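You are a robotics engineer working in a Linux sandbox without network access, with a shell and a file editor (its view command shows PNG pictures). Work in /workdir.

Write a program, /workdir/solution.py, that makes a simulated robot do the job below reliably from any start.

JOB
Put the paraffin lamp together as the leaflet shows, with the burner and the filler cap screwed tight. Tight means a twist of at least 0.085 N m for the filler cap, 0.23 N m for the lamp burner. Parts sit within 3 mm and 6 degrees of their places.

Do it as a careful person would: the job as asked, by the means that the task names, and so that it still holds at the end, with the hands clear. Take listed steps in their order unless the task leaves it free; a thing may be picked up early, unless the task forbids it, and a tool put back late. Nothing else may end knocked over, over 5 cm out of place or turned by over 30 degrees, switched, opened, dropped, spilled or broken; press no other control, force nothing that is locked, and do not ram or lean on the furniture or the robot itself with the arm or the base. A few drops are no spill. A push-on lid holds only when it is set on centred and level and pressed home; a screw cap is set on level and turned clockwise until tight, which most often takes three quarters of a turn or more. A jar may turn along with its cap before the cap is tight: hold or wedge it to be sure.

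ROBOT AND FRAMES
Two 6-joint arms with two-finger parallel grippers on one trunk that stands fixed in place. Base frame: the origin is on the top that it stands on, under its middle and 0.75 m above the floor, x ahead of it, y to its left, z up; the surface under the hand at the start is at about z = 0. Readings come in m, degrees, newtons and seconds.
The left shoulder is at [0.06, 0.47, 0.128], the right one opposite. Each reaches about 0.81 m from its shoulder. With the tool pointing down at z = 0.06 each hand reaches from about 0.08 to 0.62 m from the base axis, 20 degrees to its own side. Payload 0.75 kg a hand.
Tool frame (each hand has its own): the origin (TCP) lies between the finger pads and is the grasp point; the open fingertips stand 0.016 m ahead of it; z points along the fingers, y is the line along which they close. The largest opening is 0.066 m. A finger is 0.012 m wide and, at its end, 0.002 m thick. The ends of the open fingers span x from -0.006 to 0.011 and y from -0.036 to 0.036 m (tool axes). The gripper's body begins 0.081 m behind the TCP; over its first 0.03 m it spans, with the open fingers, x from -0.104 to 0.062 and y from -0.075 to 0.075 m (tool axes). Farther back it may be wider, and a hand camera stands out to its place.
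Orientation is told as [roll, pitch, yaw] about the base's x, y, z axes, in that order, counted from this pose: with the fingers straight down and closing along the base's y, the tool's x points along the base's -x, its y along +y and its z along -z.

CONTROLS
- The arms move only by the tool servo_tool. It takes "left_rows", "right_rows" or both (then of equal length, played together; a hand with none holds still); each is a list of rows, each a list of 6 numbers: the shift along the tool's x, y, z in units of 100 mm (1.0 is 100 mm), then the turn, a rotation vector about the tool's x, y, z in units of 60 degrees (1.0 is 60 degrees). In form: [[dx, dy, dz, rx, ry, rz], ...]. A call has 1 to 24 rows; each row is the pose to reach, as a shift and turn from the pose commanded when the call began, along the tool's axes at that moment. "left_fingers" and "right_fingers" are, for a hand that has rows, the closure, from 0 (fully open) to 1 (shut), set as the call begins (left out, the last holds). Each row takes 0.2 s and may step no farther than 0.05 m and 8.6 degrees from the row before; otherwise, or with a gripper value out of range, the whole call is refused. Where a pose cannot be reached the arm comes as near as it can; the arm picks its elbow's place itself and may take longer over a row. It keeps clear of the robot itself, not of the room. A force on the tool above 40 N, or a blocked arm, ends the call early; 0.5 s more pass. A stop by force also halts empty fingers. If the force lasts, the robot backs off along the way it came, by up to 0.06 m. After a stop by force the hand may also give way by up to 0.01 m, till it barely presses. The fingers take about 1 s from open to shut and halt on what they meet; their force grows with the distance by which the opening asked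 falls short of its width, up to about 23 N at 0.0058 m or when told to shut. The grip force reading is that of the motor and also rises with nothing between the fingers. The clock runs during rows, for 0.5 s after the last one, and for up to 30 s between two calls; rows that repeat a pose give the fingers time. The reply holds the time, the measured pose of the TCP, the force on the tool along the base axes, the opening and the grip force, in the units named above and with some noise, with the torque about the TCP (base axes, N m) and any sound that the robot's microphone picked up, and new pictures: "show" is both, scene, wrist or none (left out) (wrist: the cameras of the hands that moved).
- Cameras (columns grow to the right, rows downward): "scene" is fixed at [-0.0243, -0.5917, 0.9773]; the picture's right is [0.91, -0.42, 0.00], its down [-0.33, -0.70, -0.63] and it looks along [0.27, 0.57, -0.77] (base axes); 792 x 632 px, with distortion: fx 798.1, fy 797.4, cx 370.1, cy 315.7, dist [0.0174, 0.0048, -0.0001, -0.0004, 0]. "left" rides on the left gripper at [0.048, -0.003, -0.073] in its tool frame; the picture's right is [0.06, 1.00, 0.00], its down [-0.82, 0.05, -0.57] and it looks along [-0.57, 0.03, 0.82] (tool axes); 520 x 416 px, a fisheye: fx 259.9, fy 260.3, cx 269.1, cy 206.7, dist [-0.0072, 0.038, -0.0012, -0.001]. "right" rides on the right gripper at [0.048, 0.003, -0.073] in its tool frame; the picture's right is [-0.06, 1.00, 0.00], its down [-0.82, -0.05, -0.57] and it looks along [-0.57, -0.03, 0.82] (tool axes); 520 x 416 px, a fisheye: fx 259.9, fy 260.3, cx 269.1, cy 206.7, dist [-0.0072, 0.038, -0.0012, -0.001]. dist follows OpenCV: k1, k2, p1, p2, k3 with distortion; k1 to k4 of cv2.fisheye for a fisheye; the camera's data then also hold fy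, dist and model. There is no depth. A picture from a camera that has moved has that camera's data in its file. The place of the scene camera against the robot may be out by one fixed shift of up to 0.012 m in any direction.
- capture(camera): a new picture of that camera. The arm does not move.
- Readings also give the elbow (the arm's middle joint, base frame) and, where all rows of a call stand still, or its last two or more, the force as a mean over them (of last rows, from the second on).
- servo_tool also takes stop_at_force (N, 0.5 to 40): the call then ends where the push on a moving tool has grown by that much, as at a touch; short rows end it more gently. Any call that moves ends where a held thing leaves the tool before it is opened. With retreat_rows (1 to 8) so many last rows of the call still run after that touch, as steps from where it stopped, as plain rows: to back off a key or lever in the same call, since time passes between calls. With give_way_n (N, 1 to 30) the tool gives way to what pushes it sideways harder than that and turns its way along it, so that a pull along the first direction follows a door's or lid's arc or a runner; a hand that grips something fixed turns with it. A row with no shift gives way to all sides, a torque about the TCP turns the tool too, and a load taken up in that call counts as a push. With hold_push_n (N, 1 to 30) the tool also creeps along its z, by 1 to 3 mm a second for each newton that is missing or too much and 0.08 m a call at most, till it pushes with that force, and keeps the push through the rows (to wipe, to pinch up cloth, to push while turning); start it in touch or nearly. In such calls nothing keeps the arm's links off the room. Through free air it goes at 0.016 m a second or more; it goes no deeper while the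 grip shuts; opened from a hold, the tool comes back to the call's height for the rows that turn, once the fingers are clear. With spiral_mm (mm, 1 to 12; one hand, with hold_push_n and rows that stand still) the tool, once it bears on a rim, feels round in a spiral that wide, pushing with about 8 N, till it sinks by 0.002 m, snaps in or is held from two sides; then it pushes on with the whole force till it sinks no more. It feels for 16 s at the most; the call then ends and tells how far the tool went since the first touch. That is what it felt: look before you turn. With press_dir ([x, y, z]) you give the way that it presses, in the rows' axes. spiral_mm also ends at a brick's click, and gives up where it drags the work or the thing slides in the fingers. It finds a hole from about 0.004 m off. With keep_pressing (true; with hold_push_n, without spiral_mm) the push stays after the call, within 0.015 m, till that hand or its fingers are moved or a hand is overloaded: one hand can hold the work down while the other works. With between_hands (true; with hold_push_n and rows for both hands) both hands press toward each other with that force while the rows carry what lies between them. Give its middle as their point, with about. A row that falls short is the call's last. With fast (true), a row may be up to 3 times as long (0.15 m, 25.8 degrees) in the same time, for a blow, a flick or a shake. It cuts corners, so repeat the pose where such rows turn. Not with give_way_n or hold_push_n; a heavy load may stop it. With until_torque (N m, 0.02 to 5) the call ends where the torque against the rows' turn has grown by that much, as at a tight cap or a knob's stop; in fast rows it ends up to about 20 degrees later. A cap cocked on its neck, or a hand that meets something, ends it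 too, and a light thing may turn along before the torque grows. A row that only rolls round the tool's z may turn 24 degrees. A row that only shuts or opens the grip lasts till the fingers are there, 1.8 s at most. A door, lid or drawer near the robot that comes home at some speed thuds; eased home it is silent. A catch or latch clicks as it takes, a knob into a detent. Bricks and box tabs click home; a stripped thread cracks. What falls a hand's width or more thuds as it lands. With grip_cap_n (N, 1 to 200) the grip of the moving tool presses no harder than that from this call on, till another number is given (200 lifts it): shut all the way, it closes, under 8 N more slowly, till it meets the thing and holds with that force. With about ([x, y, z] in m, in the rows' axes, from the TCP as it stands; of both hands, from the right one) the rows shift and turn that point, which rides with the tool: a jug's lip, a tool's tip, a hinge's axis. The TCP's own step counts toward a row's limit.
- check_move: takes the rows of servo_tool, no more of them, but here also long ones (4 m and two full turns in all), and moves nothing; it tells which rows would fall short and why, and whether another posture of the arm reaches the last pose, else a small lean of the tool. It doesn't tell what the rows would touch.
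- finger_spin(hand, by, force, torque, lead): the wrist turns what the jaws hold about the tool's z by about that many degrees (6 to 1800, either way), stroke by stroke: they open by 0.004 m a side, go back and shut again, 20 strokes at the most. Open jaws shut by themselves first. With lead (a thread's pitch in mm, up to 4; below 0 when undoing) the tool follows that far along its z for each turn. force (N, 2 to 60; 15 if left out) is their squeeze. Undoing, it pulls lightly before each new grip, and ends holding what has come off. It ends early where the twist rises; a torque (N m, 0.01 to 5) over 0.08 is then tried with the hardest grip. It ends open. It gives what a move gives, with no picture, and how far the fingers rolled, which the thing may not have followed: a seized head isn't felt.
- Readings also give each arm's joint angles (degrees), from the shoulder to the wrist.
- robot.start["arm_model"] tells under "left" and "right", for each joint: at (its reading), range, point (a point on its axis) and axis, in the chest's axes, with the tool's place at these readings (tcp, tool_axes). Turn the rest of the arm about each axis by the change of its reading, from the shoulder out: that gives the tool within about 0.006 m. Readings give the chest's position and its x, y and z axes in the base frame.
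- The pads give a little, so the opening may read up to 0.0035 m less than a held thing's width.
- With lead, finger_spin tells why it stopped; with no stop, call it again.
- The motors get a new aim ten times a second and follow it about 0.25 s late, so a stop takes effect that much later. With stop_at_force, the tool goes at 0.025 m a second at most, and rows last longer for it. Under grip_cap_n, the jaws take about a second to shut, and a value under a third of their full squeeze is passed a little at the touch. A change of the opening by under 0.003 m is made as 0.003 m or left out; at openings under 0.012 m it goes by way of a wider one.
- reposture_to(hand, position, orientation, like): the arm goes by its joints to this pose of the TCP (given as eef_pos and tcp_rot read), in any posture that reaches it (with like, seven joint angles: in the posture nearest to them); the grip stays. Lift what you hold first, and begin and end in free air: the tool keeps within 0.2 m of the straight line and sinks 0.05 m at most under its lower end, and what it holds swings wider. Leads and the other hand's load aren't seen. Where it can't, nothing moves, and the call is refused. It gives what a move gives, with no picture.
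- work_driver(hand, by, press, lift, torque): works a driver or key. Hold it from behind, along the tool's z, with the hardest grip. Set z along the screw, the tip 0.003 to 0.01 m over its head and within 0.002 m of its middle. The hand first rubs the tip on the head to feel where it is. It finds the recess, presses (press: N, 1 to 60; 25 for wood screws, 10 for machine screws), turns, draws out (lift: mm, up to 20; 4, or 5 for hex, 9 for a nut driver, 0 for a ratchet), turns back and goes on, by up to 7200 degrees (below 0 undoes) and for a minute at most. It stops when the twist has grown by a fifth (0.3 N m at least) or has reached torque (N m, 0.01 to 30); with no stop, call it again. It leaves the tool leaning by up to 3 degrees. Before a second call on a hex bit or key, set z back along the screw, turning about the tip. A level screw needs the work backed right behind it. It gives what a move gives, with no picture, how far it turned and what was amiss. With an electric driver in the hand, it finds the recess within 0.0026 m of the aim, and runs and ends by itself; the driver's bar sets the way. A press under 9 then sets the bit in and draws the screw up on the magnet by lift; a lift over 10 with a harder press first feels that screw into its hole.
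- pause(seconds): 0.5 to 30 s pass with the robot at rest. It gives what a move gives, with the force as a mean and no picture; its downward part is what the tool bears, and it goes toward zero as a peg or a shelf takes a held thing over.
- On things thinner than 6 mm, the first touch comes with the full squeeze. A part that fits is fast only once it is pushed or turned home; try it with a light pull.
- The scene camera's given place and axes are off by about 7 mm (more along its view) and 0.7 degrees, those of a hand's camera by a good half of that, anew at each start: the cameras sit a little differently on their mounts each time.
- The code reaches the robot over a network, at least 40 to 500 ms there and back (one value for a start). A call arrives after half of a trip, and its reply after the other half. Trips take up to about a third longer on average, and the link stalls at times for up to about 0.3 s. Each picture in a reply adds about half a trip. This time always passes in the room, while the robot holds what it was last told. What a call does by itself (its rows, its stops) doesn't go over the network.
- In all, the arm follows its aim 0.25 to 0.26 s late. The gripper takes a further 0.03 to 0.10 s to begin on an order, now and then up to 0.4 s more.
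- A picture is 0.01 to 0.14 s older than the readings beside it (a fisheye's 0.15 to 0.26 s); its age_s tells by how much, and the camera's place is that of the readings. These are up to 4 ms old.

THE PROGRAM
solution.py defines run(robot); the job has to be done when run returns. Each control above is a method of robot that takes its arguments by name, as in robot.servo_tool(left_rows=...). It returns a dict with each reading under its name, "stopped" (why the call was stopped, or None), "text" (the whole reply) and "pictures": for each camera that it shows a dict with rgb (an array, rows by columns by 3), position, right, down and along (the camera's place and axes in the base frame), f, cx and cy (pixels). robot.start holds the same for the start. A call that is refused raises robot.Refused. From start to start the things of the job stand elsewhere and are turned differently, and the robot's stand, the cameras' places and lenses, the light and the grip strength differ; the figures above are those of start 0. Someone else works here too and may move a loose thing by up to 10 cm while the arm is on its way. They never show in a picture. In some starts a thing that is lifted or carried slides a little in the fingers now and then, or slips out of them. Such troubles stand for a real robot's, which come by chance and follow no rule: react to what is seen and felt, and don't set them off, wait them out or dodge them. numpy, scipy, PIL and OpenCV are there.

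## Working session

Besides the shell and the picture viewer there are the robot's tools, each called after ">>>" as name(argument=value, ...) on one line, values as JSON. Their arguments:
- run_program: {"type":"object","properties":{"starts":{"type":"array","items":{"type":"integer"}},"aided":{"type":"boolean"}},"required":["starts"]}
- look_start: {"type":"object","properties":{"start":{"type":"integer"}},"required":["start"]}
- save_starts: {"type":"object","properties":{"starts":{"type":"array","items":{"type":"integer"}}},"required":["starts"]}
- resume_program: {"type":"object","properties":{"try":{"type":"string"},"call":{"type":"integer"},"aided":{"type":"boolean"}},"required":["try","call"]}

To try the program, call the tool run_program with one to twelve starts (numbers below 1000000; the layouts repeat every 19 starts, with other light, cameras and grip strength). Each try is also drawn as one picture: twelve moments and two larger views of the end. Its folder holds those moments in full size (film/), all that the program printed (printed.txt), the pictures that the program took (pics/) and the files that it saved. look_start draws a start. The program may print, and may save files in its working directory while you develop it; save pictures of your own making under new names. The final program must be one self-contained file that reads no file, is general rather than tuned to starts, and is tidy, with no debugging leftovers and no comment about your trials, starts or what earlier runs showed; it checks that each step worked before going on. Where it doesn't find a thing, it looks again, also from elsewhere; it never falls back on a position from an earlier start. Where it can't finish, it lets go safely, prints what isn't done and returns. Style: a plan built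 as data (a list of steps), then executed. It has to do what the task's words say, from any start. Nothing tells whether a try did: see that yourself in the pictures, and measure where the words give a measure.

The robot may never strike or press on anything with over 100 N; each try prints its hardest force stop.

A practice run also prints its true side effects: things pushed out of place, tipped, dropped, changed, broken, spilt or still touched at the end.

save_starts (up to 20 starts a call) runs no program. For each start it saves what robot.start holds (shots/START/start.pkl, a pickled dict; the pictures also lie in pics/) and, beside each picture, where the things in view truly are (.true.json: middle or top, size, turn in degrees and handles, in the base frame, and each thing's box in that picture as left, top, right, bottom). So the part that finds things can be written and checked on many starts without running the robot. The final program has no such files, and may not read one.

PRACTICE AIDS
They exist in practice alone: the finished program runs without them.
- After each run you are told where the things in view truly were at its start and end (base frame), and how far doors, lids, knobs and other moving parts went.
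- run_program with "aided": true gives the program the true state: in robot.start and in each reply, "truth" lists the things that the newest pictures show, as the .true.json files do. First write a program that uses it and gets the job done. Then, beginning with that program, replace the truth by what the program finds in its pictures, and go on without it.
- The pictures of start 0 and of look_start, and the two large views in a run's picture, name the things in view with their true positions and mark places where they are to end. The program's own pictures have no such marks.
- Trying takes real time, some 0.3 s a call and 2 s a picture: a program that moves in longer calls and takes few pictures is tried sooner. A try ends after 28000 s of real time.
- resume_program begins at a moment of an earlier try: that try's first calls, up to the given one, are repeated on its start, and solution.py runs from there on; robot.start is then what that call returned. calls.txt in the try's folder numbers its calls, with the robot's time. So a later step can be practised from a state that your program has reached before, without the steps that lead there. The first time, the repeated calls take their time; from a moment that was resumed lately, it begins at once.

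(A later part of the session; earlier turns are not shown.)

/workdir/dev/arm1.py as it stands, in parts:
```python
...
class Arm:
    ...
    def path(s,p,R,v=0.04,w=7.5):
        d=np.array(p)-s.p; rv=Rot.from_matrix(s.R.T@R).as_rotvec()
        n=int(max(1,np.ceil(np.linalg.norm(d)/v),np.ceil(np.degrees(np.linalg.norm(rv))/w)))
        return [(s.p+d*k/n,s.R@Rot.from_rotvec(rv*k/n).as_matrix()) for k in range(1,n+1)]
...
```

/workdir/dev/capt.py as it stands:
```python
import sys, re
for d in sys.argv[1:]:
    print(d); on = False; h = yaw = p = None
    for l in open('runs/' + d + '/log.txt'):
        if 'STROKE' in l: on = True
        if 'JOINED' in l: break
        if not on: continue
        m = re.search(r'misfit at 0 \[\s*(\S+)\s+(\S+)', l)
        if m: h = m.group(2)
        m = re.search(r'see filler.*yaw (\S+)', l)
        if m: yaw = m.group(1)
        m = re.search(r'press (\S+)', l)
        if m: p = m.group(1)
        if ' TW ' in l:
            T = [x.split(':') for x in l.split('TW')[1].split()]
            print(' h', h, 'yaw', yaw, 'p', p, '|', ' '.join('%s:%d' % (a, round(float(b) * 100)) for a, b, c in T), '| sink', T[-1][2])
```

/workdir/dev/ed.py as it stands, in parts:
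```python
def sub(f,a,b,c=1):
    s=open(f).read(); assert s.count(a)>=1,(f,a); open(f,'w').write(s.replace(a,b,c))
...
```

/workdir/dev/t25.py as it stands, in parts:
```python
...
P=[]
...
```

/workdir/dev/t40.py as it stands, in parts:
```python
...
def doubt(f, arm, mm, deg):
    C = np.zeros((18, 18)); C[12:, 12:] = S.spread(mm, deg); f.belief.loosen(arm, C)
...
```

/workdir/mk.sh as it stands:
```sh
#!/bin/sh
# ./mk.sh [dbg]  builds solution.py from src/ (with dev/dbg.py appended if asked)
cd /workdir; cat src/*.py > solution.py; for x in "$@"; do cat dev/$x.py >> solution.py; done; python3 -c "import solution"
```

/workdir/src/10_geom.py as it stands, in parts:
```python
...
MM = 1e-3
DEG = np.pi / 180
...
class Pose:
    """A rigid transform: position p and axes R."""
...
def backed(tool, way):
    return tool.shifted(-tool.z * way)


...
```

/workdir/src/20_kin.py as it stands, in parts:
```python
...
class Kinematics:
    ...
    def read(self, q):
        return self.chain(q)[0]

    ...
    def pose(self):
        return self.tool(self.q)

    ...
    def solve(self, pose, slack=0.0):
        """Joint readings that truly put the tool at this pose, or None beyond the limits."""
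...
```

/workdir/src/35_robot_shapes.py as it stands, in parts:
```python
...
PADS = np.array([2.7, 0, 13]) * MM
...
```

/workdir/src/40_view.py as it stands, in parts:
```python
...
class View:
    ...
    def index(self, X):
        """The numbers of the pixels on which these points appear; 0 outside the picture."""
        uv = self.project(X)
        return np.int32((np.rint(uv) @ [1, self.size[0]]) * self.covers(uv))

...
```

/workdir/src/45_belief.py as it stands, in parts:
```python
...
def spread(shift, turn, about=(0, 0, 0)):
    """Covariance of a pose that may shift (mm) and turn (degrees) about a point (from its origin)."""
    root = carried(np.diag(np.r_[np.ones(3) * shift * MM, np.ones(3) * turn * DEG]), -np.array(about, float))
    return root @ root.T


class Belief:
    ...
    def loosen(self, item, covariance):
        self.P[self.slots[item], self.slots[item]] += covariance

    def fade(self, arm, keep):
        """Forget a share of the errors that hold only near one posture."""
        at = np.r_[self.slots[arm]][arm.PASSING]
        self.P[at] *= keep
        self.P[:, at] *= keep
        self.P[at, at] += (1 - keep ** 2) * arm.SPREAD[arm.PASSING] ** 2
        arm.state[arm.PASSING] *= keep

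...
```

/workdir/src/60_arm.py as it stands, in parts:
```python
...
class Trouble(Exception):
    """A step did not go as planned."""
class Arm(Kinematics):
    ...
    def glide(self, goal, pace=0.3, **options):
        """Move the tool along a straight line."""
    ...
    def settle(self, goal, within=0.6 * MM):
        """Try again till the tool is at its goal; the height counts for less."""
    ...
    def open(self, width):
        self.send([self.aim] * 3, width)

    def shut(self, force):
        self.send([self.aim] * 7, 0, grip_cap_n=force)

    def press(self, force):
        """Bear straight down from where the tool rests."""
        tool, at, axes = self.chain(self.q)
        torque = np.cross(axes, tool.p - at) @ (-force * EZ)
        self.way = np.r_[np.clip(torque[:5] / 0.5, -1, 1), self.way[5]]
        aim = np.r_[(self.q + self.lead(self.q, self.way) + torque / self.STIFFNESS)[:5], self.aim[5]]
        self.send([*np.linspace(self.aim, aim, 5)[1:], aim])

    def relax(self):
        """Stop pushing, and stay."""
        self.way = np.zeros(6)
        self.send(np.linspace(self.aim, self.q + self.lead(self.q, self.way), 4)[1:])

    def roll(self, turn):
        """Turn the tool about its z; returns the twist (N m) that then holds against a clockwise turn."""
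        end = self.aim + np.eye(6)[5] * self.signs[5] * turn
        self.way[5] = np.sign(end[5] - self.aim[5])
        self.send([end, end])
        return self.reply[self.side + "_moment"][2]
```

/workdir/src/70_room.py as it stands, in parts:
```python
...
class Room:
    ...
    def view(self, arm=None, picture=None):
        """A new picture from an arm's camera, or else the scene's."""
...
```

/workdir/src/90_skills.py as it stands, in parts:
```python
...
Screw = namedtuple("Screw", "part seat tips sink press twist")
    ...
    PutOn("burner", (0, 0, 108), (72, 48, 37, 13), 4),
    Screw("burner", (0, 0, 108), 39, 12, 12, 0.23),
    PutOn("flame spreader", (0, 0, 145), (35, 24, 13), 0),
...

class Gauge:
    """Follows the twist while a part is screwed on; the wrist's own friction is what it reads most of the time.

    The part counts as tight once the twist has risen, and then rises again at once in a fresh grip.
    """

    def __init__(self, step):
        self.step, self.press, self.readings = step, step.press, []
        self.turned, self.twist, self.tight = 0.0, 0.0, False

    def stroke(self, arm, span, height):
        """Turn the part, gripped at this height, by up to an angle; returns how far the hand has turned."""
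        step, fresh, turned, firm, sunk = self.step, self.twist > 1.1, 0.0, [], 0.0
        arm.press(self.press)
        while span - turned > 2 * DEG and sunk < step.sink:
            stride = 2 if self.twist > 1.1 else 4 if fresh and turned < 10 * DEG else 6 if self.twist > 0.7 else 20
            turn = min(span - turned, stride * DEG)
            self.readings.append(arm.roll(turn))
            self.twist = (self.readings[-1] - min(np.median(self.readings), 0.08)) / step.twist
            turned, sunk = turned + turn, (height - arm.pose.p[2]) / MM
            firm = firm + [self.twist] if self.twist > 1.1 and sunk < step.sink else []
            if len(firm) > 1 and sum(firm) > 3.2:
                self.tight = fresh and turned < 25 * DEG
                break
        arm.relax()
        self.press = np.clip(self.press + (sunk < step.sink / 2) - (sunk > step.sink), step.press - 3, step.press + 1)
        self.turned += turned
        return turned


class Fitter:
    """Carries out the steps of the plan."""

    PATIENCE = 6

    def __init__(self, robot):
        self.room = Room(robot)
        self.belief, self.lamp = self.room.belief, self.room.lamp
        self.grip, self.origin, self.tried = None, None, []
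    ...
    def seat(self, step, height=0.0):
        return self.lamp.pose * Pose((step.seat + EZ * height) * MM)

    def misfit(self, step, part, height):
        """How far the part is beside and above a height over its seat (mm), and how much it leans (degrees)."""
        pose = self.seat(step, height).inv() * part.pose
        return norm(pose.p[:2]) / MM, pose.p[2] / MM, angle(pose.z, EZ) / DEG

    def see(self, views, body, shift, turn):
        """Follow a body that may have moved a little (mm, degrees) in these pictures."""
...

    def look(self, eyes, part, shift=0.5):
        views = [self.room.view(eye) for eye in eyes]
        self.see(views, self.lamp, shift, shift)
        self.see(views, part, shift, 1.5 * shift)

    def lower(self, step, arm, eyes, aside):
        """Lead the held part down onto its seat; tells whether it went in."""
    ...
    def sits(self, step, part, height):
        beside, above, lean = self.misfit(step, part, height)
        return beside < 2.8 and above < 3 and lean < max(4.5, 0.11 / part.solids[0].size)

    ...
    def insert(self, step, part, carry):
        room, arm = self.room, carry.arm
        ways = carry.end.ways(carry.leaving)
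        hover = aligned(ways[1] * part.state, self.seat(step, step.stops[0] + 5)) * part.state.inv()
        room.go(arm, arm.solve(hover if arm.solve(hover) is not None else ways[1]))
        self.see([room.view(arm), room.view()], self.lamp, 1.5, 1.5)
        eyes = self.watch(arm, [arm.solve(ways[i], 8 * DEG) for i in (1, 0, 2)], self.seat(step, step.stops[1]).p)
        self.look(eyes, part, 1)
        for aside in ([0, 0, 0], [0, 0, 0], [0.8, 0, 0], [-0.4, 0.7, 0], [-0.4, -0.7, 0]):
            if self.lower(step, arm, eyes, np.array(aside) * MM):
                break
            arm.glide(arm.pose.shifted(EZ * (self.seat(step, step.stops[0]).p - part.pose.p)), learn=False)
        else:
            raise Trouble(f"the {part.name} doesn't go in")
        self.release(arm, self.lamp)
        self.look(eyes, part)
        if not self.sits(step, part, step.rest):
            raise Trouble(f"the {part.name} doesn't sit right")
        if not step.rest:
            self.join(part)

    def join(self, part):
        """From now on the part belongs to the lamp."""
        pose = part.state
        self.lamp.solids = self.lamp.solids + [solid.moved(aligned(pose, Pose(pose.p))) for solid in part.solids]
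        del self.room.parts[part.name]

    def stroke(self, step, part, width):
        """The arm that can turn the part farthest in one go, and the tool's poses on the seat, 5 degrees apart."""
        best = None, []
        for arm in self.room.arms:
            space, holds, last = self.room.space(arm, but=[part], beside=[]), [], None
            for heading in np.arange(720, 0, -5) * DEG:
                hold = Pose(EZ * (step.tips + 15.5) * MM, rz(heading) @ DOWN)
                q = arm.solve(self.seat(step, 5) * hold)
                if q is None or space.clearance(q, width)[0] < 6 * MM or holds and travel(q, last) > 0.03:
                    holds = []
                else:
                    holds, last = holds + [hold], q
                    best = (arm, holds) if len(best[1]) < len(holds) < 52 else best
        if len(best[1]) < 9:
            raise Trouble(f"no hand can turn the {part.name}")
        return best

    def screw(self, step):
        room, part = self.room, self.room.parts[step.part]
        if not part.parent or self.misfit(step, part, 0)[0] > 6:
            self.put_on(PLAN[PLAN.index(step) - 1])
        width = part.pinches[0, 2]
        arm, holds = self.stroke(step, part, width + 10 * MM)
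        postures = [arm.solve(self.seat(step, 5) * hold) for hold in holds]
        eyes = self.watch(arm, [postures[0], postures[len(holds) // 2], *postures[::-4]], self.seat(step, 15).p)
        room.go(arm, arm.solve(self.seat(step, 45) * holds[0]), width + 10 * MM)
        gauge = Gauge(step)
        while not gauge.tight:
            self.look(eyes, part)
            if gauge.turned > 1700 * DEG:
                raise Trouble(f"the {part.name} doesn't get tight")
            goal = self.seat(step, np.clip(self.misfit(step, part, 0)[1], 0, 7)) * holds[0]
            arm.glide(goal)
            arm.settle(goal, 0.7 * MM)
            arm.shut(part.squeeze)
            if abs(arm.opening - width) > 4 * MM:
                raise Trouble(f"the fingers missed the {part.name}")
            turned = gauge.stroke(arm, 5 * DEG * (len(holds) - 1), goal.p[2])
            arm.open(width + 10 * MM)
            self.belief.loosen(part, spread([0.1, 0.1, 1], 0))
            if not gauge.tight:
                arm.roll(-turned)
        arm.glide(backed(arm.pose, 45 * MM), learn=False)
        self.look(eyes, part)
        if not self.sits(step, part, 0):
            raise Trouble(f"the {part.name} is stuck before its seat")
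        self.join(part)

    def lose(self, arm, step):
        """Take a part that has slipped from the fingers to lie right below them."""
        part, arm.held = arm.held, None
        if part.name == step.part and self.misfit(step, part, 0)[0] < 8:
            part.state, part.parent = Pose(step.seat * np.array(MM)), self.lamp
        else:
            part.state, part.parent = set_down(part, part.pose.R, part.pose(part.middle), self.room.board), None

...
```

```bash
cd /workdir && cat dev/ed.py && python3 - <<'EOF'
import sys; sys.path.insert(0, 'dev')
import re
p = 'src/90_skills.py'; s = open(p).read()
a, b = s.index('class Gauge:'), s.index('class Fitter:')
s = s[:a] + '''class Gauge:
    """Follows the twist while a part is screwed on; the wrist's own friction is what it reads most of the time.

    A stroke binds where the twist is well over the one asked for; short strokes in fresh grips must confirm that.
    """

    def __init__(self, step):
        self.step, self.press, self.readings = step, step.press, []
        self.turned, self.binds = 0.0, 0

    def stroke(self, arm, span, height):
        """Turn the part, gripped at this height, by up to an angle; returns how far the hand has turned."""
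        step, turned, twists, sunk = self.step, 0.0, [0.0], 0.0
        span, stride = (min(span, 38 * DEG), 3) if self.binds else (span, 20)
        firm = 1.25 if self.turned < 1200 * DEG else 1.05
        arm.press(self.press)
        while span - turned > 2 * DEG and sunk < step.sink and twists[-1] < firm:
            turn = min(span - turned, stride * DEG)
            self.readings.append(arm.roll(turn))
            twists.append((self.readings[-1] - min(np.median(self.readings), 0.08)) / step.twist)
            turned, sunk = turned + turn, (height - arm.pose.p[2]) / MM
            stride = 7 if self.binds or twists[-1] > 0.7 else 20
        arm.relax()
        if sunk < step.sink:
            self.binds = self.binds + (twists[-1] >= firm) if max(twists) > 0.6 else 0
        self.press = np.clip(self.press + (sunk < step.sink / 2) - (sunk > step.sink), step.press - 3, step.press + 1)
        self.turned += turned
        return turned


''' + s[b:]
a, b = s.index('        gauge = Gauge(step)\n'), s.index('    def lose(self')
s = s[:a] + '''        gauge = Gauge(step)
        self.look(eyes, part)
        while gauge.binds < (3 if self.misfit(step, part, 0)[1] < 1 else 5):
            if gauge.turned > 1800 * DEG:
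                raise Trouble(f"the {part.name} doesn't get tight")
            # The pads' middle lies off the wrist's axis: they grip best there, but only a short stroke allows it.
            hold = holds[0] * Pose([-PADS[0] if gauge.binds else 0, 0, 0])
            goal = self.seat(step, np.clip(self.misfit(step, part, 0)[1], 0, 7)) * hold
            arm.glide(goal)
            arm.settle(goal, 0.7 * MM)
            arm.shut(part.squeeze)
            if abs(arm.opening - width) > 4 * MM:
                raise Trouble(f"the fingers missed the {part.name}")
            turned = gauge.stroke(arm, 5 * DEG * (len(holds) - 1), goal.p[2])
            arm.open(width + 10 * MM)
            arm.roll(-turned)
            self.belief.loosen(part, spread([0.1, 0.1, 1], 0))
            self.look(eyes, part)
        arm.glide(backed(arm.pose, 45 * MM), learn=False)
        if not self.sits(step, part, -1):
            raise Trouble(f"the {part.name} is stuck before its seat")
        self.join(part)

''' + s[b:]
s = s.replace('''                q = arm.solve(self.seat(step, 5) * hold)
                if q is None or space''', '''                q = arm.solve(self.seat(step, 5) * hold, slack=-5 * DEG)
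                if q is None or space''')
s = s.replace('Screw("burner", (0, 0, 108), 39,', 'Screw("burner", (0, 0, 108.3), 39,')
s = s.replace('''    def look(self, eyes, part, shift=0.5):
        views = [self.room.view(eye) for eye in eyes]
        self.see(views, self.lamp, shift, shift)
        self.see(views, part, shift, 1.5 * shift)
''', '''    def look(self, eyes, part, doubt=0):
        """Follow the lamp and the part; with doubt (mm), the hands may be that far from where they seem to be."""
        views, shift = [self.room.view(eye) for eye in eyes], 1 if doubt else 0.5
        for body, turn, arms in ((self.lamp, shift, self.room.arms), (part, 1.5 * shift, eyes[:1])):
            for arm in arms:
                self.belief.doubt(arm, doubt)
            self.see(views, body, shift, turn)
''')
s = s.replace('''        self.look(eyes, part, 1)
        for aside in ([0, 0, 0], [0, 0, 0], [0.8, 0, 0], [-0.4, 0.7, 0], [-0.4, -0.7, 0]):
            if self.lower(step, arm, eyes, np.array(aside) * MM):
                break
''', '''        for doubt, *aside in ((3, 0, 0), (5, 0, 0), (3, 0.8, 0), (3, -0.4, 0.7), (3, -0.4, -0.7)):
            self.look(eyes, part, doubt)
            if self.lower(step, arm, eyes, np.r_[aside, 0] * MM):
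                break
''')
open(p, 'w').write(s)
p = 'src/45_belief.py'; s = open(p).read()
s = s.replace('''    def fade(self, arm, keep):''', '''    def doubt(self, arm, times):
        """Allow for so many times the usual errors that hold only near one posture."""
        at = np.r_[self.slots[arm]][arm.PASSING]
        self.P[at, at] += (times * arm.SPREAD[arm.PASSING]) ** 2

    def fade(self, arm, keep):''')
open(p, 'w').write(s)
EOF
grep -n "sits\|above" src/90_skills.py; ./mk.sh dbg
```

```text
def sub(f,a,b,c=1):
    s=open(f).read(); assert s.count(a)>=1,(f,a); open(f,'w').write(s.replace(a,b,c))
def between(f,a,b,new):
    s=open(f).read(); i=s.index(a); j=s.index(b,i) if b else len(s); open(f,'w').write(s[:i]+new+s[j:])
5:# Heights are in mm. `seat` is where the part's foot ends on the font, `stops` are the heights above the seat at
6:# which it is lined up on the way down, and `rest` is how far above the seat it stays until it is screwed.
8:# `tips` is the fingertips' height above the part's foot, and `sink` how far they may slide down before they could
70:        """How far the part is beside and above a height over its seat (mm), and how much it leans (degrees)."""
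166:                beside, above, lean = self.misfit(step, part, height)
167:                if above > 5 and height < step.stops[0]:
176:                return self.sits(step, part, step.rest)
179:    def sits(self, step, part, height):
180:        beside, above, lean = self.misfit(step, part, height)
181:        return beside < 2.8 and above < 3 and lean < max(4.5, 0.11 / part.solids[0].size)
185:        planner, above = Planner(self.room, part, self.tried), self.seat(step, step.stops[0]).p[2]
186:        start = Site(planner, part.pose, max(LIFT, above - part.pose.p[2]) if part.pose.p[2] > 0.08 else LIFT)
231:        if not self.sits(step, part, step.rest):
287:        if not self.sits(step, part, -1):
```

```bash
cd /workdir && python3 - <<'EOF'
import sys; sys.path.insert(0, 'dev')
from ed import *
p = 'src/90_skills.py'
sub(p, '''    def sits(self, step, part, height):
        beside, above, lean = self.misfit(step, part, height)
        return beside < 2.8 and above < 3 and''', '''    def sits(self, step, part, height, high=3):
        beside, above, lean = self.misfit(step, part, height)
        return beside < 2.8 and above < high and''')
sub(p, "self.sits(step, part, -1)", "self.sits(step, part, 0, high=2)")
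EOF
./mk.sh dbg
```

```text
(no output)
```

>>> run_program(starts=[17,12,15,8], aided=true)

```text
start 17: the program ran to its end; ended at 2114 s after 901 calls; force stops 0; side effects: none; picture: runs/032_start17/film.png
truly, at the start (base frame, m): round wick middle [0.265, 0.36, 0.039], turned 149.0 degrees; flame spreader middle [0.46, 0.043, 0.03], turned 15.0 degrees; shade ring middle [0.482, -0.168, 0.023], turned -120.0 degrees; lamp chimney middle [0.058, 0.117, 0.026], turned -82.0 degrees; opal lamp shade middle [0.38, 0.36, 0.052], turned -90.0 degrees; filler cap middle [0.141, 0.123, 0.007], turned 167.0 degrees; lamp burner middle [0.322, -0.106, 0.037], turned 175.0 degrees; lamp font middle [0.29, 0.09, 0.095], turned -90.0 degrees; khaki shorts middle [0.341, -0.424, 0.034], its own corners (two of the hem, then the upper outer ends) [[0.351, -0.378, 0.001], [0.222, -0.387, 0.001], [0.223, -0.491, 0.006], [0.371, -0.517, 0.002]], the middle of its top edge [0.265, -0.444, 0.001], 18% lying open; lamp board middle [0.32, 0.09, 0.012], turned -90.0 degrees; paraffin lamp leaflet middle [0.609, 0.389, 0.133], turned -83.0 degrees
truly, at the end (base frame, m): shade ring middle [0.288, 0.092, 0.168], turned -46.0 degrees; lamp chimney middle [0.289, 0.092, 0.221], turned -161.0 degrees; opal lamp shade middle [0.288, 0.092, 0.213], turned -172.0 degrees; filler cap middle [0.286, 0.04, 0.128], turned -17.0 degrees; lamp burner middle [0.288, 0.093, 0.145], turned 170.0 degrees; khaki shorts middle [0.341, -0.424, 0.034], its own corners (two of the hem, then the upper outer ends) [[0.351, -0.378, 0.001], [0.222, -0.387, 0.001], [0.223, -0.491, 0.006], [0.371, -0.517, 0.002]], the middle of its top edge [0.265, -0.444, 0.001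], 18% lying open; paraffin lamp leaflet middle [0.609, 0.389, 0.133], turned -83.0 degrees
filler cap: the filler cap is stuck before its seat
The lamp is put together.

[1228 c901 2114s] END mem 617 cpu 149

start 12: the program ran to its end; ended at 1472 s after 913 calls; force stops 0; side effects: none; picture: runs/032_start12/film.png
truly, at the start (base frame, m): round wick middle [0.127, -0.071, 0.015], turned 89.0 degrees; flame spreader middle [0.323, -0.093, 0.03], turned 156.0 degrees; shade ring middle [0.442, -0.173, 0.026], turned 72.0 degrees; lamp chimney middle [0.141, 0.264, 0.067], turned 131.0 degrees; opal lamp shade middle [0.344, 0.291, 0.052], turned -180.0 degrees; filler cap middle [0.415, 0.104, 0.019], turned 16.0 degrees; lamp burner middle [0.151, -0.24, 0.032], turned 105.0 degrees; lamp font middle [0.29, 0.04, 0.095], turned -90.0 degrees; lamp board middle [0.32, 0.04, 0.012], turned -90.0 degrees; khaki shorts middle [0.341, -0.474, 0.034], its own corners (two of the hem, then the upper outer ends) [[0.351, -0.428, 0.001], [0.222, -0.437, 0.001], [0.223, -0.541, 0.006], [0.371, -0.567, 0.002]], the middle of its top edge [0.265, -0.494, 0.001], 18% lying open; paraffin lamp leaflet middle [0.615, 0.295, 0.133], turned -87.0 degrees
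truly, at the end (base frame, m): flame spreader middle [0.289, 0.044, 0.175], turned 147.0 degrees; shade ring middle [0.288, 0.043, 0.168], turned 146.0 degrees; lamp chimney middle [0.288, 0.043, 0.221], turned 150.0 degrees; opal lamp shade middle [0.288, 0.042, 0.213], turned 136.0 degrees; filler cap middle [0.288, -0.009, 0.128], turned 98.0 degrees; lamp burner middle [0.288, 0.042, 0.145], turned -5.0 degrees; khaki shorts middle [0.341, -0.474, 0.034], its own corners (two of the hem, then the upper outer ends) [[0.351, -0.428, 0.001], [0.222, -0.437, 0.001], [0.223, -0.541, 0.006], [0.371, -0.567, 0.002]], the middle of its top edge [0.265, -0.494, 0.001], 18% lying open
The lamp is put together.

[987 c913 1472s] END mem 591 cpu 81

start 15: the program ran to its end; ended at 1344 s after 680 calls; force stops 0; side effects: none; picture: runs/032_start15/film.png
truly, at the start (base frame, m): round wick middle [0.333, -0.059, 0.039], turned 60.0 degrees; flame spreader middle [0.187, -0.028, 0.03], turned 55.0 degrees; shade ring middle [0.459, -0.086, 0.026], turned -87.0 degrees; lamp chimney middle [0.385, 0.225, 0.079], turned -90.0 degrees; opal lamp shade middle [0.377, 0.454, 0.052], turned -43.0 degrees; filler cap middle [0.246, 0.388, 0.019], turned 113.0 degrees; lamp burner middle [0.154, 0.223, 0.032], turned -163.0 degrees; khaki shorts middle [0.341, -0.424, 0.034], its own corners (two of the hem, then the upper outer ends) [[0.351, -0.378, 0.001], [0.222, -0.387, 0.001], [0.223, -0.491, 0.006], [0.371, -0.517, 0.002]], the middle of its top edge [0.265, -0.444, 0.001], 18% lying open; paraffin lamp leaflet middle [0.608, 0.35, 0.133], turned -83.0 degrees; lamp font middle [0.29, 0.09, 0.095], turned -90.0 degrees; lamp board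 middle [0.32, 0.09, 0.012], turned -90.0 degrees
truly, at the end (base frame, m): shade ring middle [0.289, 0.091, 0.168], turned -55.0 degrees; lamp chimney middle [0.289, 0.092, 0.221], turned -101.0 degrees; opal lamp shade middle [0.289, 0.09, 0.213], turned -121.0 degrees; filler cap middle [0.289, 0.039, 0.128], turned 74.0 degrees; khaki shorts middle [0.341, -0.424, 0.034], its own corners (two of the hem, then the upper outer ends) [[0.351, -0.378, 0.001], [0.222, -0.387, 0.001], [0.223, -0.491, 0.006], [0.371, -0.517, 0.002]], the middle of its top edge [0.265, -0.444, 0.001], 18% lying open; paraffin lamp leaflet middle [0.608, 0.35, 0.133], turned -83.0 degrees
The lamp is put together.

[873 c680 1344s] END mem 592 cpu 79

start 8: the program ran to its end; ended at 1548 s after 799 calls; force stops 0; side effects: none; picture: runs/032_start8/film.png
truly, at the start (base frame, m): round wick middle [0.191, 0.243, 0.039], turned 69.0 degrees; flame spreader middle [0.224, -0.27, 0.03], turned -42.0 degrees; shade ring middle [0.466, -0.267, 0.026], turned 142.0 degrees; lamp chimney middle [0.428, 0.112, 0.079], turned -139.0 degrees; opal lamp shade middle [0.353, 0.324, 0.052], turned -95.0 degrees; filler cap middle [0.256, 0.191, 0.019], turned -167.0 degrees; lamp burner middle [0.488, -0.09, 0.032], turned 22.0 degrees; lamp font middle [0.29, 0.04, 0.095], turned -90.0 degrees; lamp board middle [0.32, 0.04, 0.012], turned -90.0 degrees; paraffin lamp leaflet middle [0.627, 0.317, 0.133], turned -80.0 degrees
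truly, at the end (base frame, m): shade ring middle [0.289, 0.042, 0.168], turned -153.0 degrees; lamp chimney middle [0.288, 0.042, 0.221], turned -159.0 degrees; opal lamp shade middle [0.288, 0.041, 0.213], turned -150.0 degrees; filler cap middle [0.287, -0.009, 0.128], turned 159.0 degrees; lamp burner middle [0.289, 0.042, 0.145], turned 33.0 degrees; khaki shorts middle [0.341, -0.473, 0.034], its own corners (two of the hem, then the upper outer ends) [[0.351, -0.428, 0.001], [0.222, -0.437, 0.001], [0.223, -0.541, 0.006], [0.371, -0.567, 0.002]], the middle of its top edge [0.265, -0.494, 0.001], 18% lying open
The lamp is put together.

[982 c799 1548s] END mem 591 cpu 80
```

```bash
cd /workdir && python3 dev/capt.py 032_start17 032_start12 032_start15 032_start8 | cut -c1-120; grep -n -B3 -A16 "stuck before" runs/032_start17/log.txt | cut -c1-170
```

```text
032_start17
 h 4.4 yaw 0.0 p 4 | 20:3 20:3 20:7 20:6 10:5 | sink -1.5
 h 4. yaw -90.0 p 4 | 20:7 20:6 20:5 20:3 10:5 | sink -1.4
 h 3.4 yaw 180.0 p 5 | 20:6 20:6 20:0 20:4 10:6 | sink -1.6
 h 3.1 yaw 89.0 p 5 | 20:5 20:6 20:6 20:4 10:7 | sink -1.1
 h 2.9 yaw -2.0 p 5 | 20:6 20:9 20:1 20:1 10:4 | sink -1.7
 h 2.6 yaw -92.0 p 5 | 20:0 20:4 20:1 20:4 10:5 | sink -1.3
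 h 2.3 yaw 178.0 p 5 | 20:3 20:7 20:3 20:6 10:4 | sink -1.4
 h 1.9 yaw 88.0 p 5 | 20:6 20:3 20:1 20:8 10:11 | sink -1.5
 h 1.3 yaw -1.0 p 5 | 20:15 7:20 | sink -1.6
 h 1.3 yaw -16.0 p 5 | 3:5 7:11 7:19 | sink -2.3
 h 1.4 yaw -16.0 p 5 | 3:5 7:7 7:17 | sink -2.6
 h 1.4 yaw -16.0 p 5 | 3:15 7:10 7:18 | sink -2.7
 h 1.4 yaw -16.0 p 5 | 3:7 7:6 7:23 | sink -2.7
 h 0.1 yaw -16.0 p 4 | 20:26 | sink -2.4
 h 0.3 yaw -16.0 p 4 | 3:10 7:15 7:20 | sink -2.1
 h 0.3 yaw -16.0 p 4 | 3:8 7:10 7:16 7:19 | sink -3.7
032_start12
 h 4.6 yaw 98.0 p 4 | 20:3 20:7 20:6 20:4 15:3 | sink -4.5
 h 4.2 yaw 4.0 p 4 | 20:4 | sink -3.6
 h 4. yaw -18.0 p 3 | 20:4 20:8 20:10 7:4 20:0 8:7 | sink -2.3
 h 3.3 yaw -113.0 p 3 | 20:3 20:2 20:5 20:4 | sink -4.8
 h 2.6 yaw 160.0 p 2 | 20:3 | sink -3.3
 h 2.6 yaw 137.0 p 1 | 20:4 20:10 7:2 20:5 20:6 8:3 | sink -0.8
 h 2. yaw 43.0 p 2 | 20:6 20:5 20:5 20:5 15:3 | sink -0.8
 h 1.4 yaw -52.0 p 3 | 20:1 | sink -1.5
 h 1.3 yaw -76.0 p 2 | 20:6 20:5 20:4 20:7 15:4 | sink -1.6
 h 0.8 yaw -172.0 p 2 | 20:1 20:4 20:5 20:18 | sink -1.9
 h 0.2 yaw 108.0 p 2 | 3:10 7:7 7:15 7:14 7:16 | sink -2.6
 h 0.3 yaw 98.0 p 3 | 3:15 7:7 | sink -2.2
 h 0.3 yaw 98.0 p 2 | 3:20 | sink -0.5
032_start15
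 h 4.8 yaw 75.0 p 4 | 20:4 20:5 20:2 20:6 10:3 | sink -0.6
 h 4.3 yaw -15.0 p 5 | 20:4 20:7 20:3 20:4 10:7 | sink -1.6
 h 3.5 yaw -104.0 p 5 | 20:4 20:5 20:2 20:4 10:1 | sink -0.8
 h 2.9 yaw 167.0 p 5 | 20:5 20:3 20:5 20:3 10:9 | sink -0.8
 h 2.4 yaw 77.0 p 5 | 20:6 20:6 20:6 20:6 10:6 | sink -0.6
 h 1.9 yaw -12.0 p 5 | 20:4 20:4 20:7 20:5 10:3 | sink -0.7
 h 1.4 yaw -101.0 p 5 | 20:1 | sink -0.8
 h 1. yaw -118.0 p 4 | 20:4 20:4 20:7 20:0 10:7 | sink -0.8
 h 0.8 yaw 151.0 p 5 | 20:3 20:5 20:5 20:27 | sink -0.8
 h 0.4 yaw 74.0 p 5 | 3:9 7:16 | sink -1.8
 h 0.3 yaw 74.0 p 5 | 3:10 7:20 | sink -2.3
032_start8
 h 4.6 yaw 177.0 p 4 | 20:4 20:6 20:6 20:3 10:2 | sink -4.1
 h 4.3 yaw 91.0 p 4 | 20:2 20:4 20:2 20:5 10:6 | sink -1.6
 h 3.8 yaw 1.0 p 4 | 20:2 20:6 20:5 20:1 10:5 | sink -2.5
 h 3.3 yaw -89.0 p 4 | 20:7 20:2 20:7 20:6 10:3 | sink -2.8
 h 2.8 yaw -179.0 p 4 | 20:2 20:7 20:4 20:7 10:3 | sink -1.8
 h 2.3 yaw 92.0 p 5 | 20:6 20:8 20:5 20:3 10:5 | sink -2.8
 h 1.7 yaw 2.0 p 5 | 20:2 20:7 20:6 20:2 | sink -4.2
 h 1.1 yaw -79.0 p 4 | 20:7 20:0 20:1 20:5 10:3 | sink -1.1
 h 0.7 yaw -169.0 p 5 | 20:6 | sink -3.8
 h 0.4 yaw 177.0 p 4 | 20:22 | sink -1.1
 h 0.5 yaw 164.0 p 5 | 3:8 7:7 7:15 7:10 7:15 7:14 | sink -5.4
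 h 0.3 yaw 160.0 p 5 | 3:1 7:9 | sink -3.8
 h 0.3 yaw 160.0 p 4 | 3:12 7:12 7:10 | sink -3.2
 h 0.3 yaw 160.0 p 3 | 3:10 7:9 7:4 7:15 7:16 7:14 | sink -4.5
 h 0.2 yaw 160.0 p 3 | 3:14 7:13 7:7 7:18 | sink -3.0
 h 0.2 yaw 160.0 p 3 | 3:16 7:7 7:9 7:16 7:15 7:16 | sink -3.0
 h 0.3 yaw 160.0 p 4 | 3:11 7:9 7:5 7:9 7:14 7:10 | sink -3.2
 h 0.3 yaw 160.0 p 4 | 3:12 7:14 7:12 7:13 7:20 | sink -3.6
193-[556 c348 839s]   see filler cap #42 sup 0.54 moved [-0.  -0.  -0.1] 0.1 terr [-2.1 -0.2  1. ] tilt 8/0 yaw -16.0
194-[556 c348 839s]   misfit at 0 [1.1 1.3 7.9] [0.4 1. ]
195-[557 c349 844s]   misfit at 0 [1.1 1.3 7.9] [0.4 1. ]
196:filler cap: the filler cap is stuck before its seat
197-[557 c349 844s] LET GO
198-[559 c351 846s]   route left 3
199-[606 c378 944s] LOCATED board [316.5  86.4   0.1] [8.8 7.6 8.1 9.4 9.3 8.7 9.3 9.4 9.5 9.7 8.8 9.6 9.5 7.8 5.3 8.7 9.6 9.3 8.3 9.5 9.4 9.5 9.6 9.  9.5 8.5 8.6] mem 61
200-     leaflet [619.1 293.4 131.6] terr [ 13.6 -91.9  -1.4] tilt 1/0 yaw -83.0
201-     font [284.4  86.9  95.2] terr [-0.1 -0.5  0.2] tilt 0/0 yaw -91.0
202-     filler cap [283.1  35.8 129. ] terr [-0.4  0.4  1. ] tilt 4/0 yaw -16.0
203-     wick [262.9 357.1  38.8] terr [ 1.4  0.7 -0.2] tilt 0/0 yaw 149.0
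204-     burner [ 317.6 -111.5   36.4] terr [-0.9 -1.9 -0.6] tilt 1/0 yaw 175.0
205-     flame spreader [456.8  37.8  30.4] terr [ 0.3 -1.6  0.4] tilt 1/0 yaw 15.0
206-     shade ring [ 477.6 -174.1   22.3] terr [-0.8 -2.5 -0.7] tilt 17/17 yaw -120.0
207-     chimney [219.8 239.9  79.1] terr [0.4 0.6 0.1] tilt 0/0 yaw -147.0
208-     shade [378.3 356.3  52.5] terr [ 1.8 -0.1  0.5] tilt 0/0 yaw -90.0
209-[606 c378 944s]   misfit at 0 [4.2 0.2 3.6] [-0.9 -4.1]
210-[606 c378 944s] STROKE left 90
211-[613 c381 966s] WATCH (array([ 169.3, -204. ,   58.4]), array([ 31.6,  30.9,  65.5,  44. ,  89.8, -99.1])) own [-78.1 461.6 244.1]
212-[620 c386 981s]   see font #0 sup 0.60 moved [-0.1  1.1 -0.1] 0.5 terr [-0.6  0.1  0. ] tilt 0/0 yaw -91.0
```

```bash
cd /workdir && for d in runs/02[89]_* runs/03*; do echo -n "$(basename $d) "; grep -h "^     leaflet" $d/log.txt | sed 's/.*terr//; s/tilt.*//' | tr -d '\n' | tr -s ' '; echo; done; cat src/50_find.py
```

```text
028_start12  [-1. 2.5 0.1] [ 0.9 0.4 -0.8] 
028_start13  [ 0.9 2.8 -0.8] [ 1.3 1.9 -0.7] [ 1.8 2.2 -0.8] 
028_start17  [ 10. -99. 1.9] [ 11.9 -95.8 -0.3] [ 13.9 -95.9 -1.5] [ 14.6 -94.2 -2. ] 
028_start3  [-2.9 6.6 0.8] 
029_start10  [-1.8 2.5 -0.2] 
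029_start12  [-0.6 2.8 -0. ] 
029_start16  [-1.3 -0.1 1. ] 
029_start8  [ 4.7 -38.8 -1.1] 
030_start11  [-3.9 6. 0.1] 
030_start14  [-2.8 4.6 1.4] [-2.2 4.5 0.9] 
030_start15  [-3.7 3.9 -0.1] 
030_start9  [-2.7 2.3 1.3] [-1.2 4.1 0.3] 
031_start12  [1. 1.6 1. ] [1.2 1.2 0.7] [ 2.7 -1. -2.4] 
031_start17  [ 10.4 -99.3 2. ] [ 11.5 -95.4 -0.1] [ 12.3 -92.5 -1.1] 
031_start18  [-2.9 5.5 0.3] 
031_start9  [-2.5 2.7 1. ] 
032_start12  [-0.8 2.5 0.2] 
032_start15  [-3.5 4.2 -0.1] 
032_start17  [ 11.2 -91.8 0.3] [ 13.6 -91.9 -1.4] 
032_start8  [ 7.6 -54.2 -1.4] 


# ---------------------------------------------------------------- finding things

def grid(corner, cell, shape):
    return np.stack(np.meshgrid(*map(np.arange, shape), indexing="ij"), -1) * cell + corner


def find_board(views):
    """The board's rough pose: where its rectangle best covers the green of the pictures."""
    X = grid((-0.1, -0.7, BOARD_TOP), 0.01, (100, 150, 1))[:, :, 0]
    green, count = 0, 1e-3
    for view in views:
        rgb, seen = sample(view.rgb, view.project(X)), view.sees(X.reshape(-1, 3), []).reshape(X.shape[:2])
        green, count = green + seen * np.clip(np.log(rgb[..., 1] / rgb[..., 0]) / 0.15 - 0.3, -1, 1), count + seen
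    around, best = grid((-0.45, -0.45, BOARD_TOP / 2), 0.01, (91, 91, 1)).reshape(-1, 3), []
    for turn in np.arange(-90, 90, 3) * DEG:
        away = BOARD[0].distance(around @ rz(turn)).reshape(91, 91)
        match = cv2.filter2D(green / count, -1, np.where(away < 0, 1.0, -1.0 * (away < 0.04)), borderType=0)
        best.append((match.max(), Pose(X.reshape(-1, 3)[match.argmax()] * [1, 1, 0], rz(turn))))
    return max(best, key=lambda found: found[0])[1]


def ground(board, X):
    """The height of what lies under these points: board or table."""
    return BOARD_TOP * (BOARD[0].distance(board.pose.local(X * [1, 1, 0] + EZ * BOARD_TOP / 2)) < 0)


def set_down(body, R, over, board):
    """The body's pose with these axes, resting with its middle over a point."""
    pose = Pose(over - R @ body.middle, R)
    X = pose(body.points)
    return pose.shifted(EZ * (ground(board, X) - X[:, 2]).max())


def resting(body, board, shift):
    """How a loose body may differ from its pose: freely along the ground, and in tilt at the board's edge."""
    pose = body.pose
    level = np.ptp(ground(board, pose(body.points))) == 0 and pose(body.points)[:, 2].min() < BOARD_TOP + 3 * MM
    tilt = np.clip(angle(pose.z, EZ * np.sign(pose.z[2] + 1e-9)) / DEG, 0.5, 2.5) if level else 2 * shift
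    return spread([shift, shift, 0.5 if level else shift / 2], [tilt, tilt, 2.5 * shift], pose.R @ body.middle)


def ramp(value, low, high):
    return np.float32(np.clip((value - low) / (high - low), 0, 1))


def tint_maps(view, board):
    """How well each pixel matches each tint, judged against the colours of the board and the table."""
    X = grid((-0.23, -0.45, BOARD_TOP / 2), 0.02, (24, 46, 1)).reshape(-1, 3)
    away, X = BOARD[0].distance(X), board.pose(X)
    seen, tones = view.sees(X, []), np.diff(np.log(view.rgb))
    zones = seen & (away < 0), seen & (away > 0.02)
    if min(zone.sum() for zone in zones) < 25:
        return None
    green, wood = (np.median(sample(tones, view.project(X[zone])[None])[0], 0) for zone in zones)
    span = max(green[0] - wood[0], 0.1)
    pale = (green[0] - tones[..., 0]) / span
    blue = tones[..., 1] - green[1] + np.clip(green[1] - wood[1], 0.1 * span, 0.7 * span) * pale
    over = view.mask(placed([board]))
    odd = np.maximum(ndi.binary_erosion(over, iterations=4) * pale, ~ndi.binary_dilation(over, iterations=4) * (1 - pale))
    grey, warm = (blue + 0.2 * odd) * ramp(blue, -0.07, -0.03) * ramp(blue, 0.25, 0.21), ramp(pale, 0.6, 0.9)
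    return {"plain": ramp(np.abs(blue), 0.1, 0.04) * ramp(odd, 0.45, 0.2), "blue": ramp(blue, 0.18, 0.22),
            "white": ramp(grey, 0.05, 0.09), "dark": ramp(grey, 0.05, 0.09), "glass": ramp(grey, 0.03, 0.07),
            "brass": np.maximum(ramp(blue, -0.07, -0.11), 0.6 * warm * ramp(odd, 0.5, 0.8) * ramp(blue, 0.04, 0))}


def votes(maps, tint):
    """For each pixel, from 1 where it shows the tint to -1 where it shows table or board."""
    return (maps[tint] - (1 - maps[tint]) * (0.2 + 0.8 * maps["plain"])).ravel()


def colours(view, maps, body, others):
    """The votes of the pixels on which the body should show."""
    X, tints = body.probes
    X = body.pose(X)
    seen, at = view.sees(X, placed({body, *others})), view.index(X)
    return np.concatenate([votes(maps, tint)[at[seen & (tints == tint)]] for tint in set(tints)])


class Clutter:
    """Whatever else lies on the table, as low columns up to the first height that a picture sees through."""

    CORNER, CELL, SHAPE = np.array([-0.06, -0.7, 0.005]), 0.01, (90, 140, 9)

    def __init__(self, heights):
        solid = np.arange(30) < heights[..., None]
        solid[0, 0, 0] = True
        self.table = (ndi.distance_transform_edt(~solid) - ndi.distance_transform_edt(solid)) * self.CELL

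    def distance(self, X):
        return ndi.map_coordinates(self.table, ((X - self.CORNER) / self.CELL).T, order=1, mode="nearest")


class Evidence:
    """What some pictures tell about the space over the table."""

    CORNER, CELL, SHAPE = np.array([-0.06, -0.52, 0.0025]), 5 * MM, (164, 228, 30)
    SURE = 3.5

    def __init__(self, views, board, known):
        self.board, self.known = board, []
        self.tints = {view: maps for view in views for maps in [tint_maps(view, board)] if maps}
        self.cells = {view: view.index(grid(self.CORNER, self.CELL, self.SHAPE)) for view in self.tints}
        self.open = {view: np.ones(view.size[::-1], bool) for view in self.tints}
        self.places = grid(self.CORNER, self.CELL, self.SHAPE[:2] + (1,)).reshape(-1, 3)
        self.on_board = ground(board, self.places).reshape(self.SHAPE[:2]) > 0
        for view in self.tints:
            self.cover(view, view.screens)
        for body in known:
            self.explain(body)

    def cover(self, view, solids):
        self.open[view] &= ~ndi.binary_dilation(view.mask(solids), iterations=3)
        self.open[view][0, 0] = False

    def explain(self, body):
        self.known.append(body)
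        for view in self.tints:
            self.cover(view, placed([body]))

    def volume(self, tint):
        total, count = 0, 1.0
        for view, at in self.cells.items():
            free = self.open[view].ravel()
            total, count = total + (votes(self.tints[view], tint) * free)[at], count + free[at]
        return np.pad((total / count).transpose(2, 0, 1), ((0, 1), (50, 50), (50, 50)))

    def clutter(self):
        X, through, blocked = grid(Clutter.CORNER, Clutter.CELL, Clutter.SHAPE), 0, 0
        for view, maps in self.tints.items():
            at, plain = view.index(X), ndi.binary_opening(maps["plain"] > 0.8, iterations=3)
            through = through + (plain & self.open[view]).ravel()[at]
            blocked = blocked + (~plain & self.open[view]).ravel()[at]
        return Clutter(ndi.grey_opening(np.cumprod(through == 0, 2).sum(2) * (blocked[..., 0] > 1), 5))

    def fills(self, body, R, volumes):
        """For each place on the ground, how well the body with these axes fills its tints and no more."""
        X, tints = body.probes
        X = (X - body.middle) @ R.T
        floor = ((body.points - body.middle) @ R[2]).min()
        outer = X[ConvexHull(X[:, :2]).vertices]
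        probes = [(tint, x, 1 / len(X)) for tint, x in zip(tints, X)]
        probes += [(body.solids[0].tint, x + 12 * MM * unit(x * [1, 1, 0]), -1 / len(outer)) for x in outer]
        maps = np.zeros((2,) + self.SHAPE[:2], np.float32)
        for level in (0, 1):
            for tint, x, weight in probes:
                i, j, k = np.rint((x + EZ * (level * BOARD_TOP - floor - self.CORNER[2])) / self.CELL).astype(int)
                maps[level] += weight * volumes[tint][np.clip(k, 0, self.SHAPE[2]),
                                                      50 + i:50 + i + self.SHAPE[0], 50 + j:50 + j + self.SHAPE[1]]
        return np.where(self.on_board, maps[1], maps[0])

    def rims(self, body, R):
        """For each place on the ground, how well a circle shows where the standing body's top rim would be."""
        X = body.points @ R.T
        radius = norm(X[X[:, 2] > X[:, 2].max() - MM, :2]).max() / (self.CELL / 2)
        ring = grid((-36, -36), 1, (73, 73)) @ [1, 1j]
        ring = np.exp(-(np.abs(ring) - radius + 0.3) ** 2 + 2j * np.angle(ring)) / (11 * radius)
        plane, maps = grid(self.CORNER * [1, 1, 0], self.CELL / 2, (2 * self.SHAPE[0], 2 * self.SHAPE[1], 1))[:, :, 0], []
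        for height in np.ptp(X[:, 2]) + np.array([0, BOARD_TOP]):
            total, count = 0, 1.0
            for view in self.tints:
                uv, seen = view.project(plane + EZ * height), self.open[view].ravel()[view.index(plane + EZ * height)]
                gx, gy = np.gradient(sample(np.log(view.rgb) @ View.TONES.T, uv), axis=(0, 1))
                edge = np.square(gx + 1j * gy).sum(-1) * seen
                edge = edge / (np.abs(edge) + 0.015 ** 2)
                circle = cv2.filter2D(edge.real, -1, ring.real) + cv2.filter2D(edge.imag, -1, ring.imag)
                total, count = total + ndi.maximum_filter(circle, 2)[::2, ::2], count + seen[::2, ::2]
            maps.append(total / np.maximum(count, 4))
        return np.where(self.on_board, maps[1], maps[0])

    def peaks(self, scores):
        at = np.flatnonzero((scores == ndi.maximum_filter(scores, 7)) & (scores > max(0.1, scores.max() / 2)))
        return at[np.argsort(-scores.flat[at])][:5]

    def by_colour(self, body):
        """Poses at which the colours suggest the body, in one of the ways that it can rest."""
        volumes = {tint: self.volume(tint) for tint in {solid.tint for solid in body.solids}}
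        for tilt in body.tilts:
            step = 360 if tilt % 180 == 0 and body.round else 15
            turns = [rz(heading * DEG) @ ry(tilt * DEG) for heading in range(0, 360, step)]
            maps = np.array([self.fills(body, R, volumes) for R in turns])
            for at in self.peaks(maps.max(0)):
                R, place = turns[maps.reshape(len(turns), -1)[:, at].argmax()], self.places[at]
                pose = set_down(body, R, place, self.board)
                yield pose
                X = pose(body.points)
                off = ground(self.board, X) == 0
                if tilt % 180:
                    yield set_down(body, rz(np.pi) @ R, place, self.board)
                elif 0.3 < off.mean() < 1:
                    outward = unit((X[off].mean(0) - X[~off].mean(0)) * [1, 1, 0])
                    yield set_down(body, exp(np.cross(EZ, outward) * 18 * DEG) @ R, place, self.board)

    def by_rim(self, body):
        for R in (ry(tilt * DEG) for tilt in body.tilts if tilt % 180 == 0 and body.round):
            for at in self.peaks(self.rims(body, R)):
                yield set_down(body, R, self.places[at], self.board)

    def test(self, body, pose, shift):
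        """Fit the body from this pose; returns how sure its edges and colours make it, and where it ends."""
        trial, belief = body.at(pose), Belief()
        belief.reset(trial, resting(trial, self.board, shift))
        support = belief.fit(list(self.tints), trial, self.known, 0)
        if not support or np.mean(gaps(trial.pose(body.probes[0]), placed(self.known)) < 0) > 0.1:
            return 0, pose
        match = np.concatenate([[0]] + [colours(view, maps, trial, self.known) for view, maps in self.tints.items()])
        return (support - 0.18) * np.sqrt(belief.length) * np.clip(match.mean() + 0.5, 0, 1), trial.state

    def find(self, body):
        """How sure the body's likeliest pose is, and that pose."""
        def ranked(trials):
            return sorted(trials, key=lambda trial: -trial[0])

        shift = np.clip(body.solids[0].size / MM / 13, 4, 15)
        trials = [self.test(body, body.pose, 3) if body.state else (0, None)]
        if trials[0][0] > 1.5 * self.SURE:
            return trials[0]
        guesses = list(self.by_colour(body))
        trials = ranked(trials + [self.test(body, pose, shift) for pose in guesses])
        if trials[0][0] < 1.5 * self.SURE:
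            trials = ranked(trials + [self.test(body, pose, 2 * shift) for pose in guesses]
                            + [self.test(body, pose, 4) for pose in self.by_rim(body)])
        again = [pose for _, pose in trials[:3] if pose]
        if again and abs(again[0].z[2]) > 0.8 and 180 in body.tilts:
            again.append(again[0] * Pose(2 * body.middle, DOWN))
        return ranked(trials + [self.test(body, pose, 3) for pose in again])[0]

    def turn(self, body):
        """Turn the body about its axis till its solids off the axis lie on their edges."""
        sides = Body("sides", [s for s in body.solids if norm(s.middle[:2]) > 0.01])
        axial = Body("rest", [s for s in body.solids if s not in sides.solids], body.pose)

        def merit(pose):
            sides.state = pose
            outlines = [Outline(view, sides, self.known + [axial]) for view in self.tints]
            return sum(o.merit(o.uv[None], 0)[0] - 0.15 * len(o.X) for o in outlines if len(o.locate(Belief())))

        if sides.solids:
            turns = np.arange(0, 360, 4) * DEG
            body.state = max((body.pose * Pose(R=rz(turn)) for turn in turns), key=merit)
            body.state = self.test(body, body.state, 1)[1]

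    def assign(self, wanted):
        """Place the wanted bodies, the surest first; those that aren't found are left without a pose."""
        found = {body: self.find(body) for body in wanted}
        while found and max(sure for sure, _ in found.values()) > self.SURE:
            body = max(found, key=lambda candidate: found[candidate][0])
            body.state, body.parent = found.pop(body)[1], None
            self.turn(body)
            self.explain(body)
            for other, (sure, pose) in found.items():
                if sure > self.SURE and self.test(other, pose, 1)[0] < 0.7 * sure:
                    found[other] = self.find(other)
        if 0 < len(found) < len(wanted):
            return self.assign(list(found))
        for body in found:
            body.state = body.parent = None
```

```bash
cd /workdir && ls runs/032_start17/ov | grep survey; python3 -c "
import cv2; i=cv2.imread('runs/032_start17/ov/001_survey.jpg'); print(i.shape); cv2.imwrite('tmp/a.png', cv2.resize(i[:832], None, fx=.85, fy=.85, interpolation=cv2.INTER_AREA))"
```

```text
001_survey.jpg
043_survey.jpg
(1248, 2080, 3)
```

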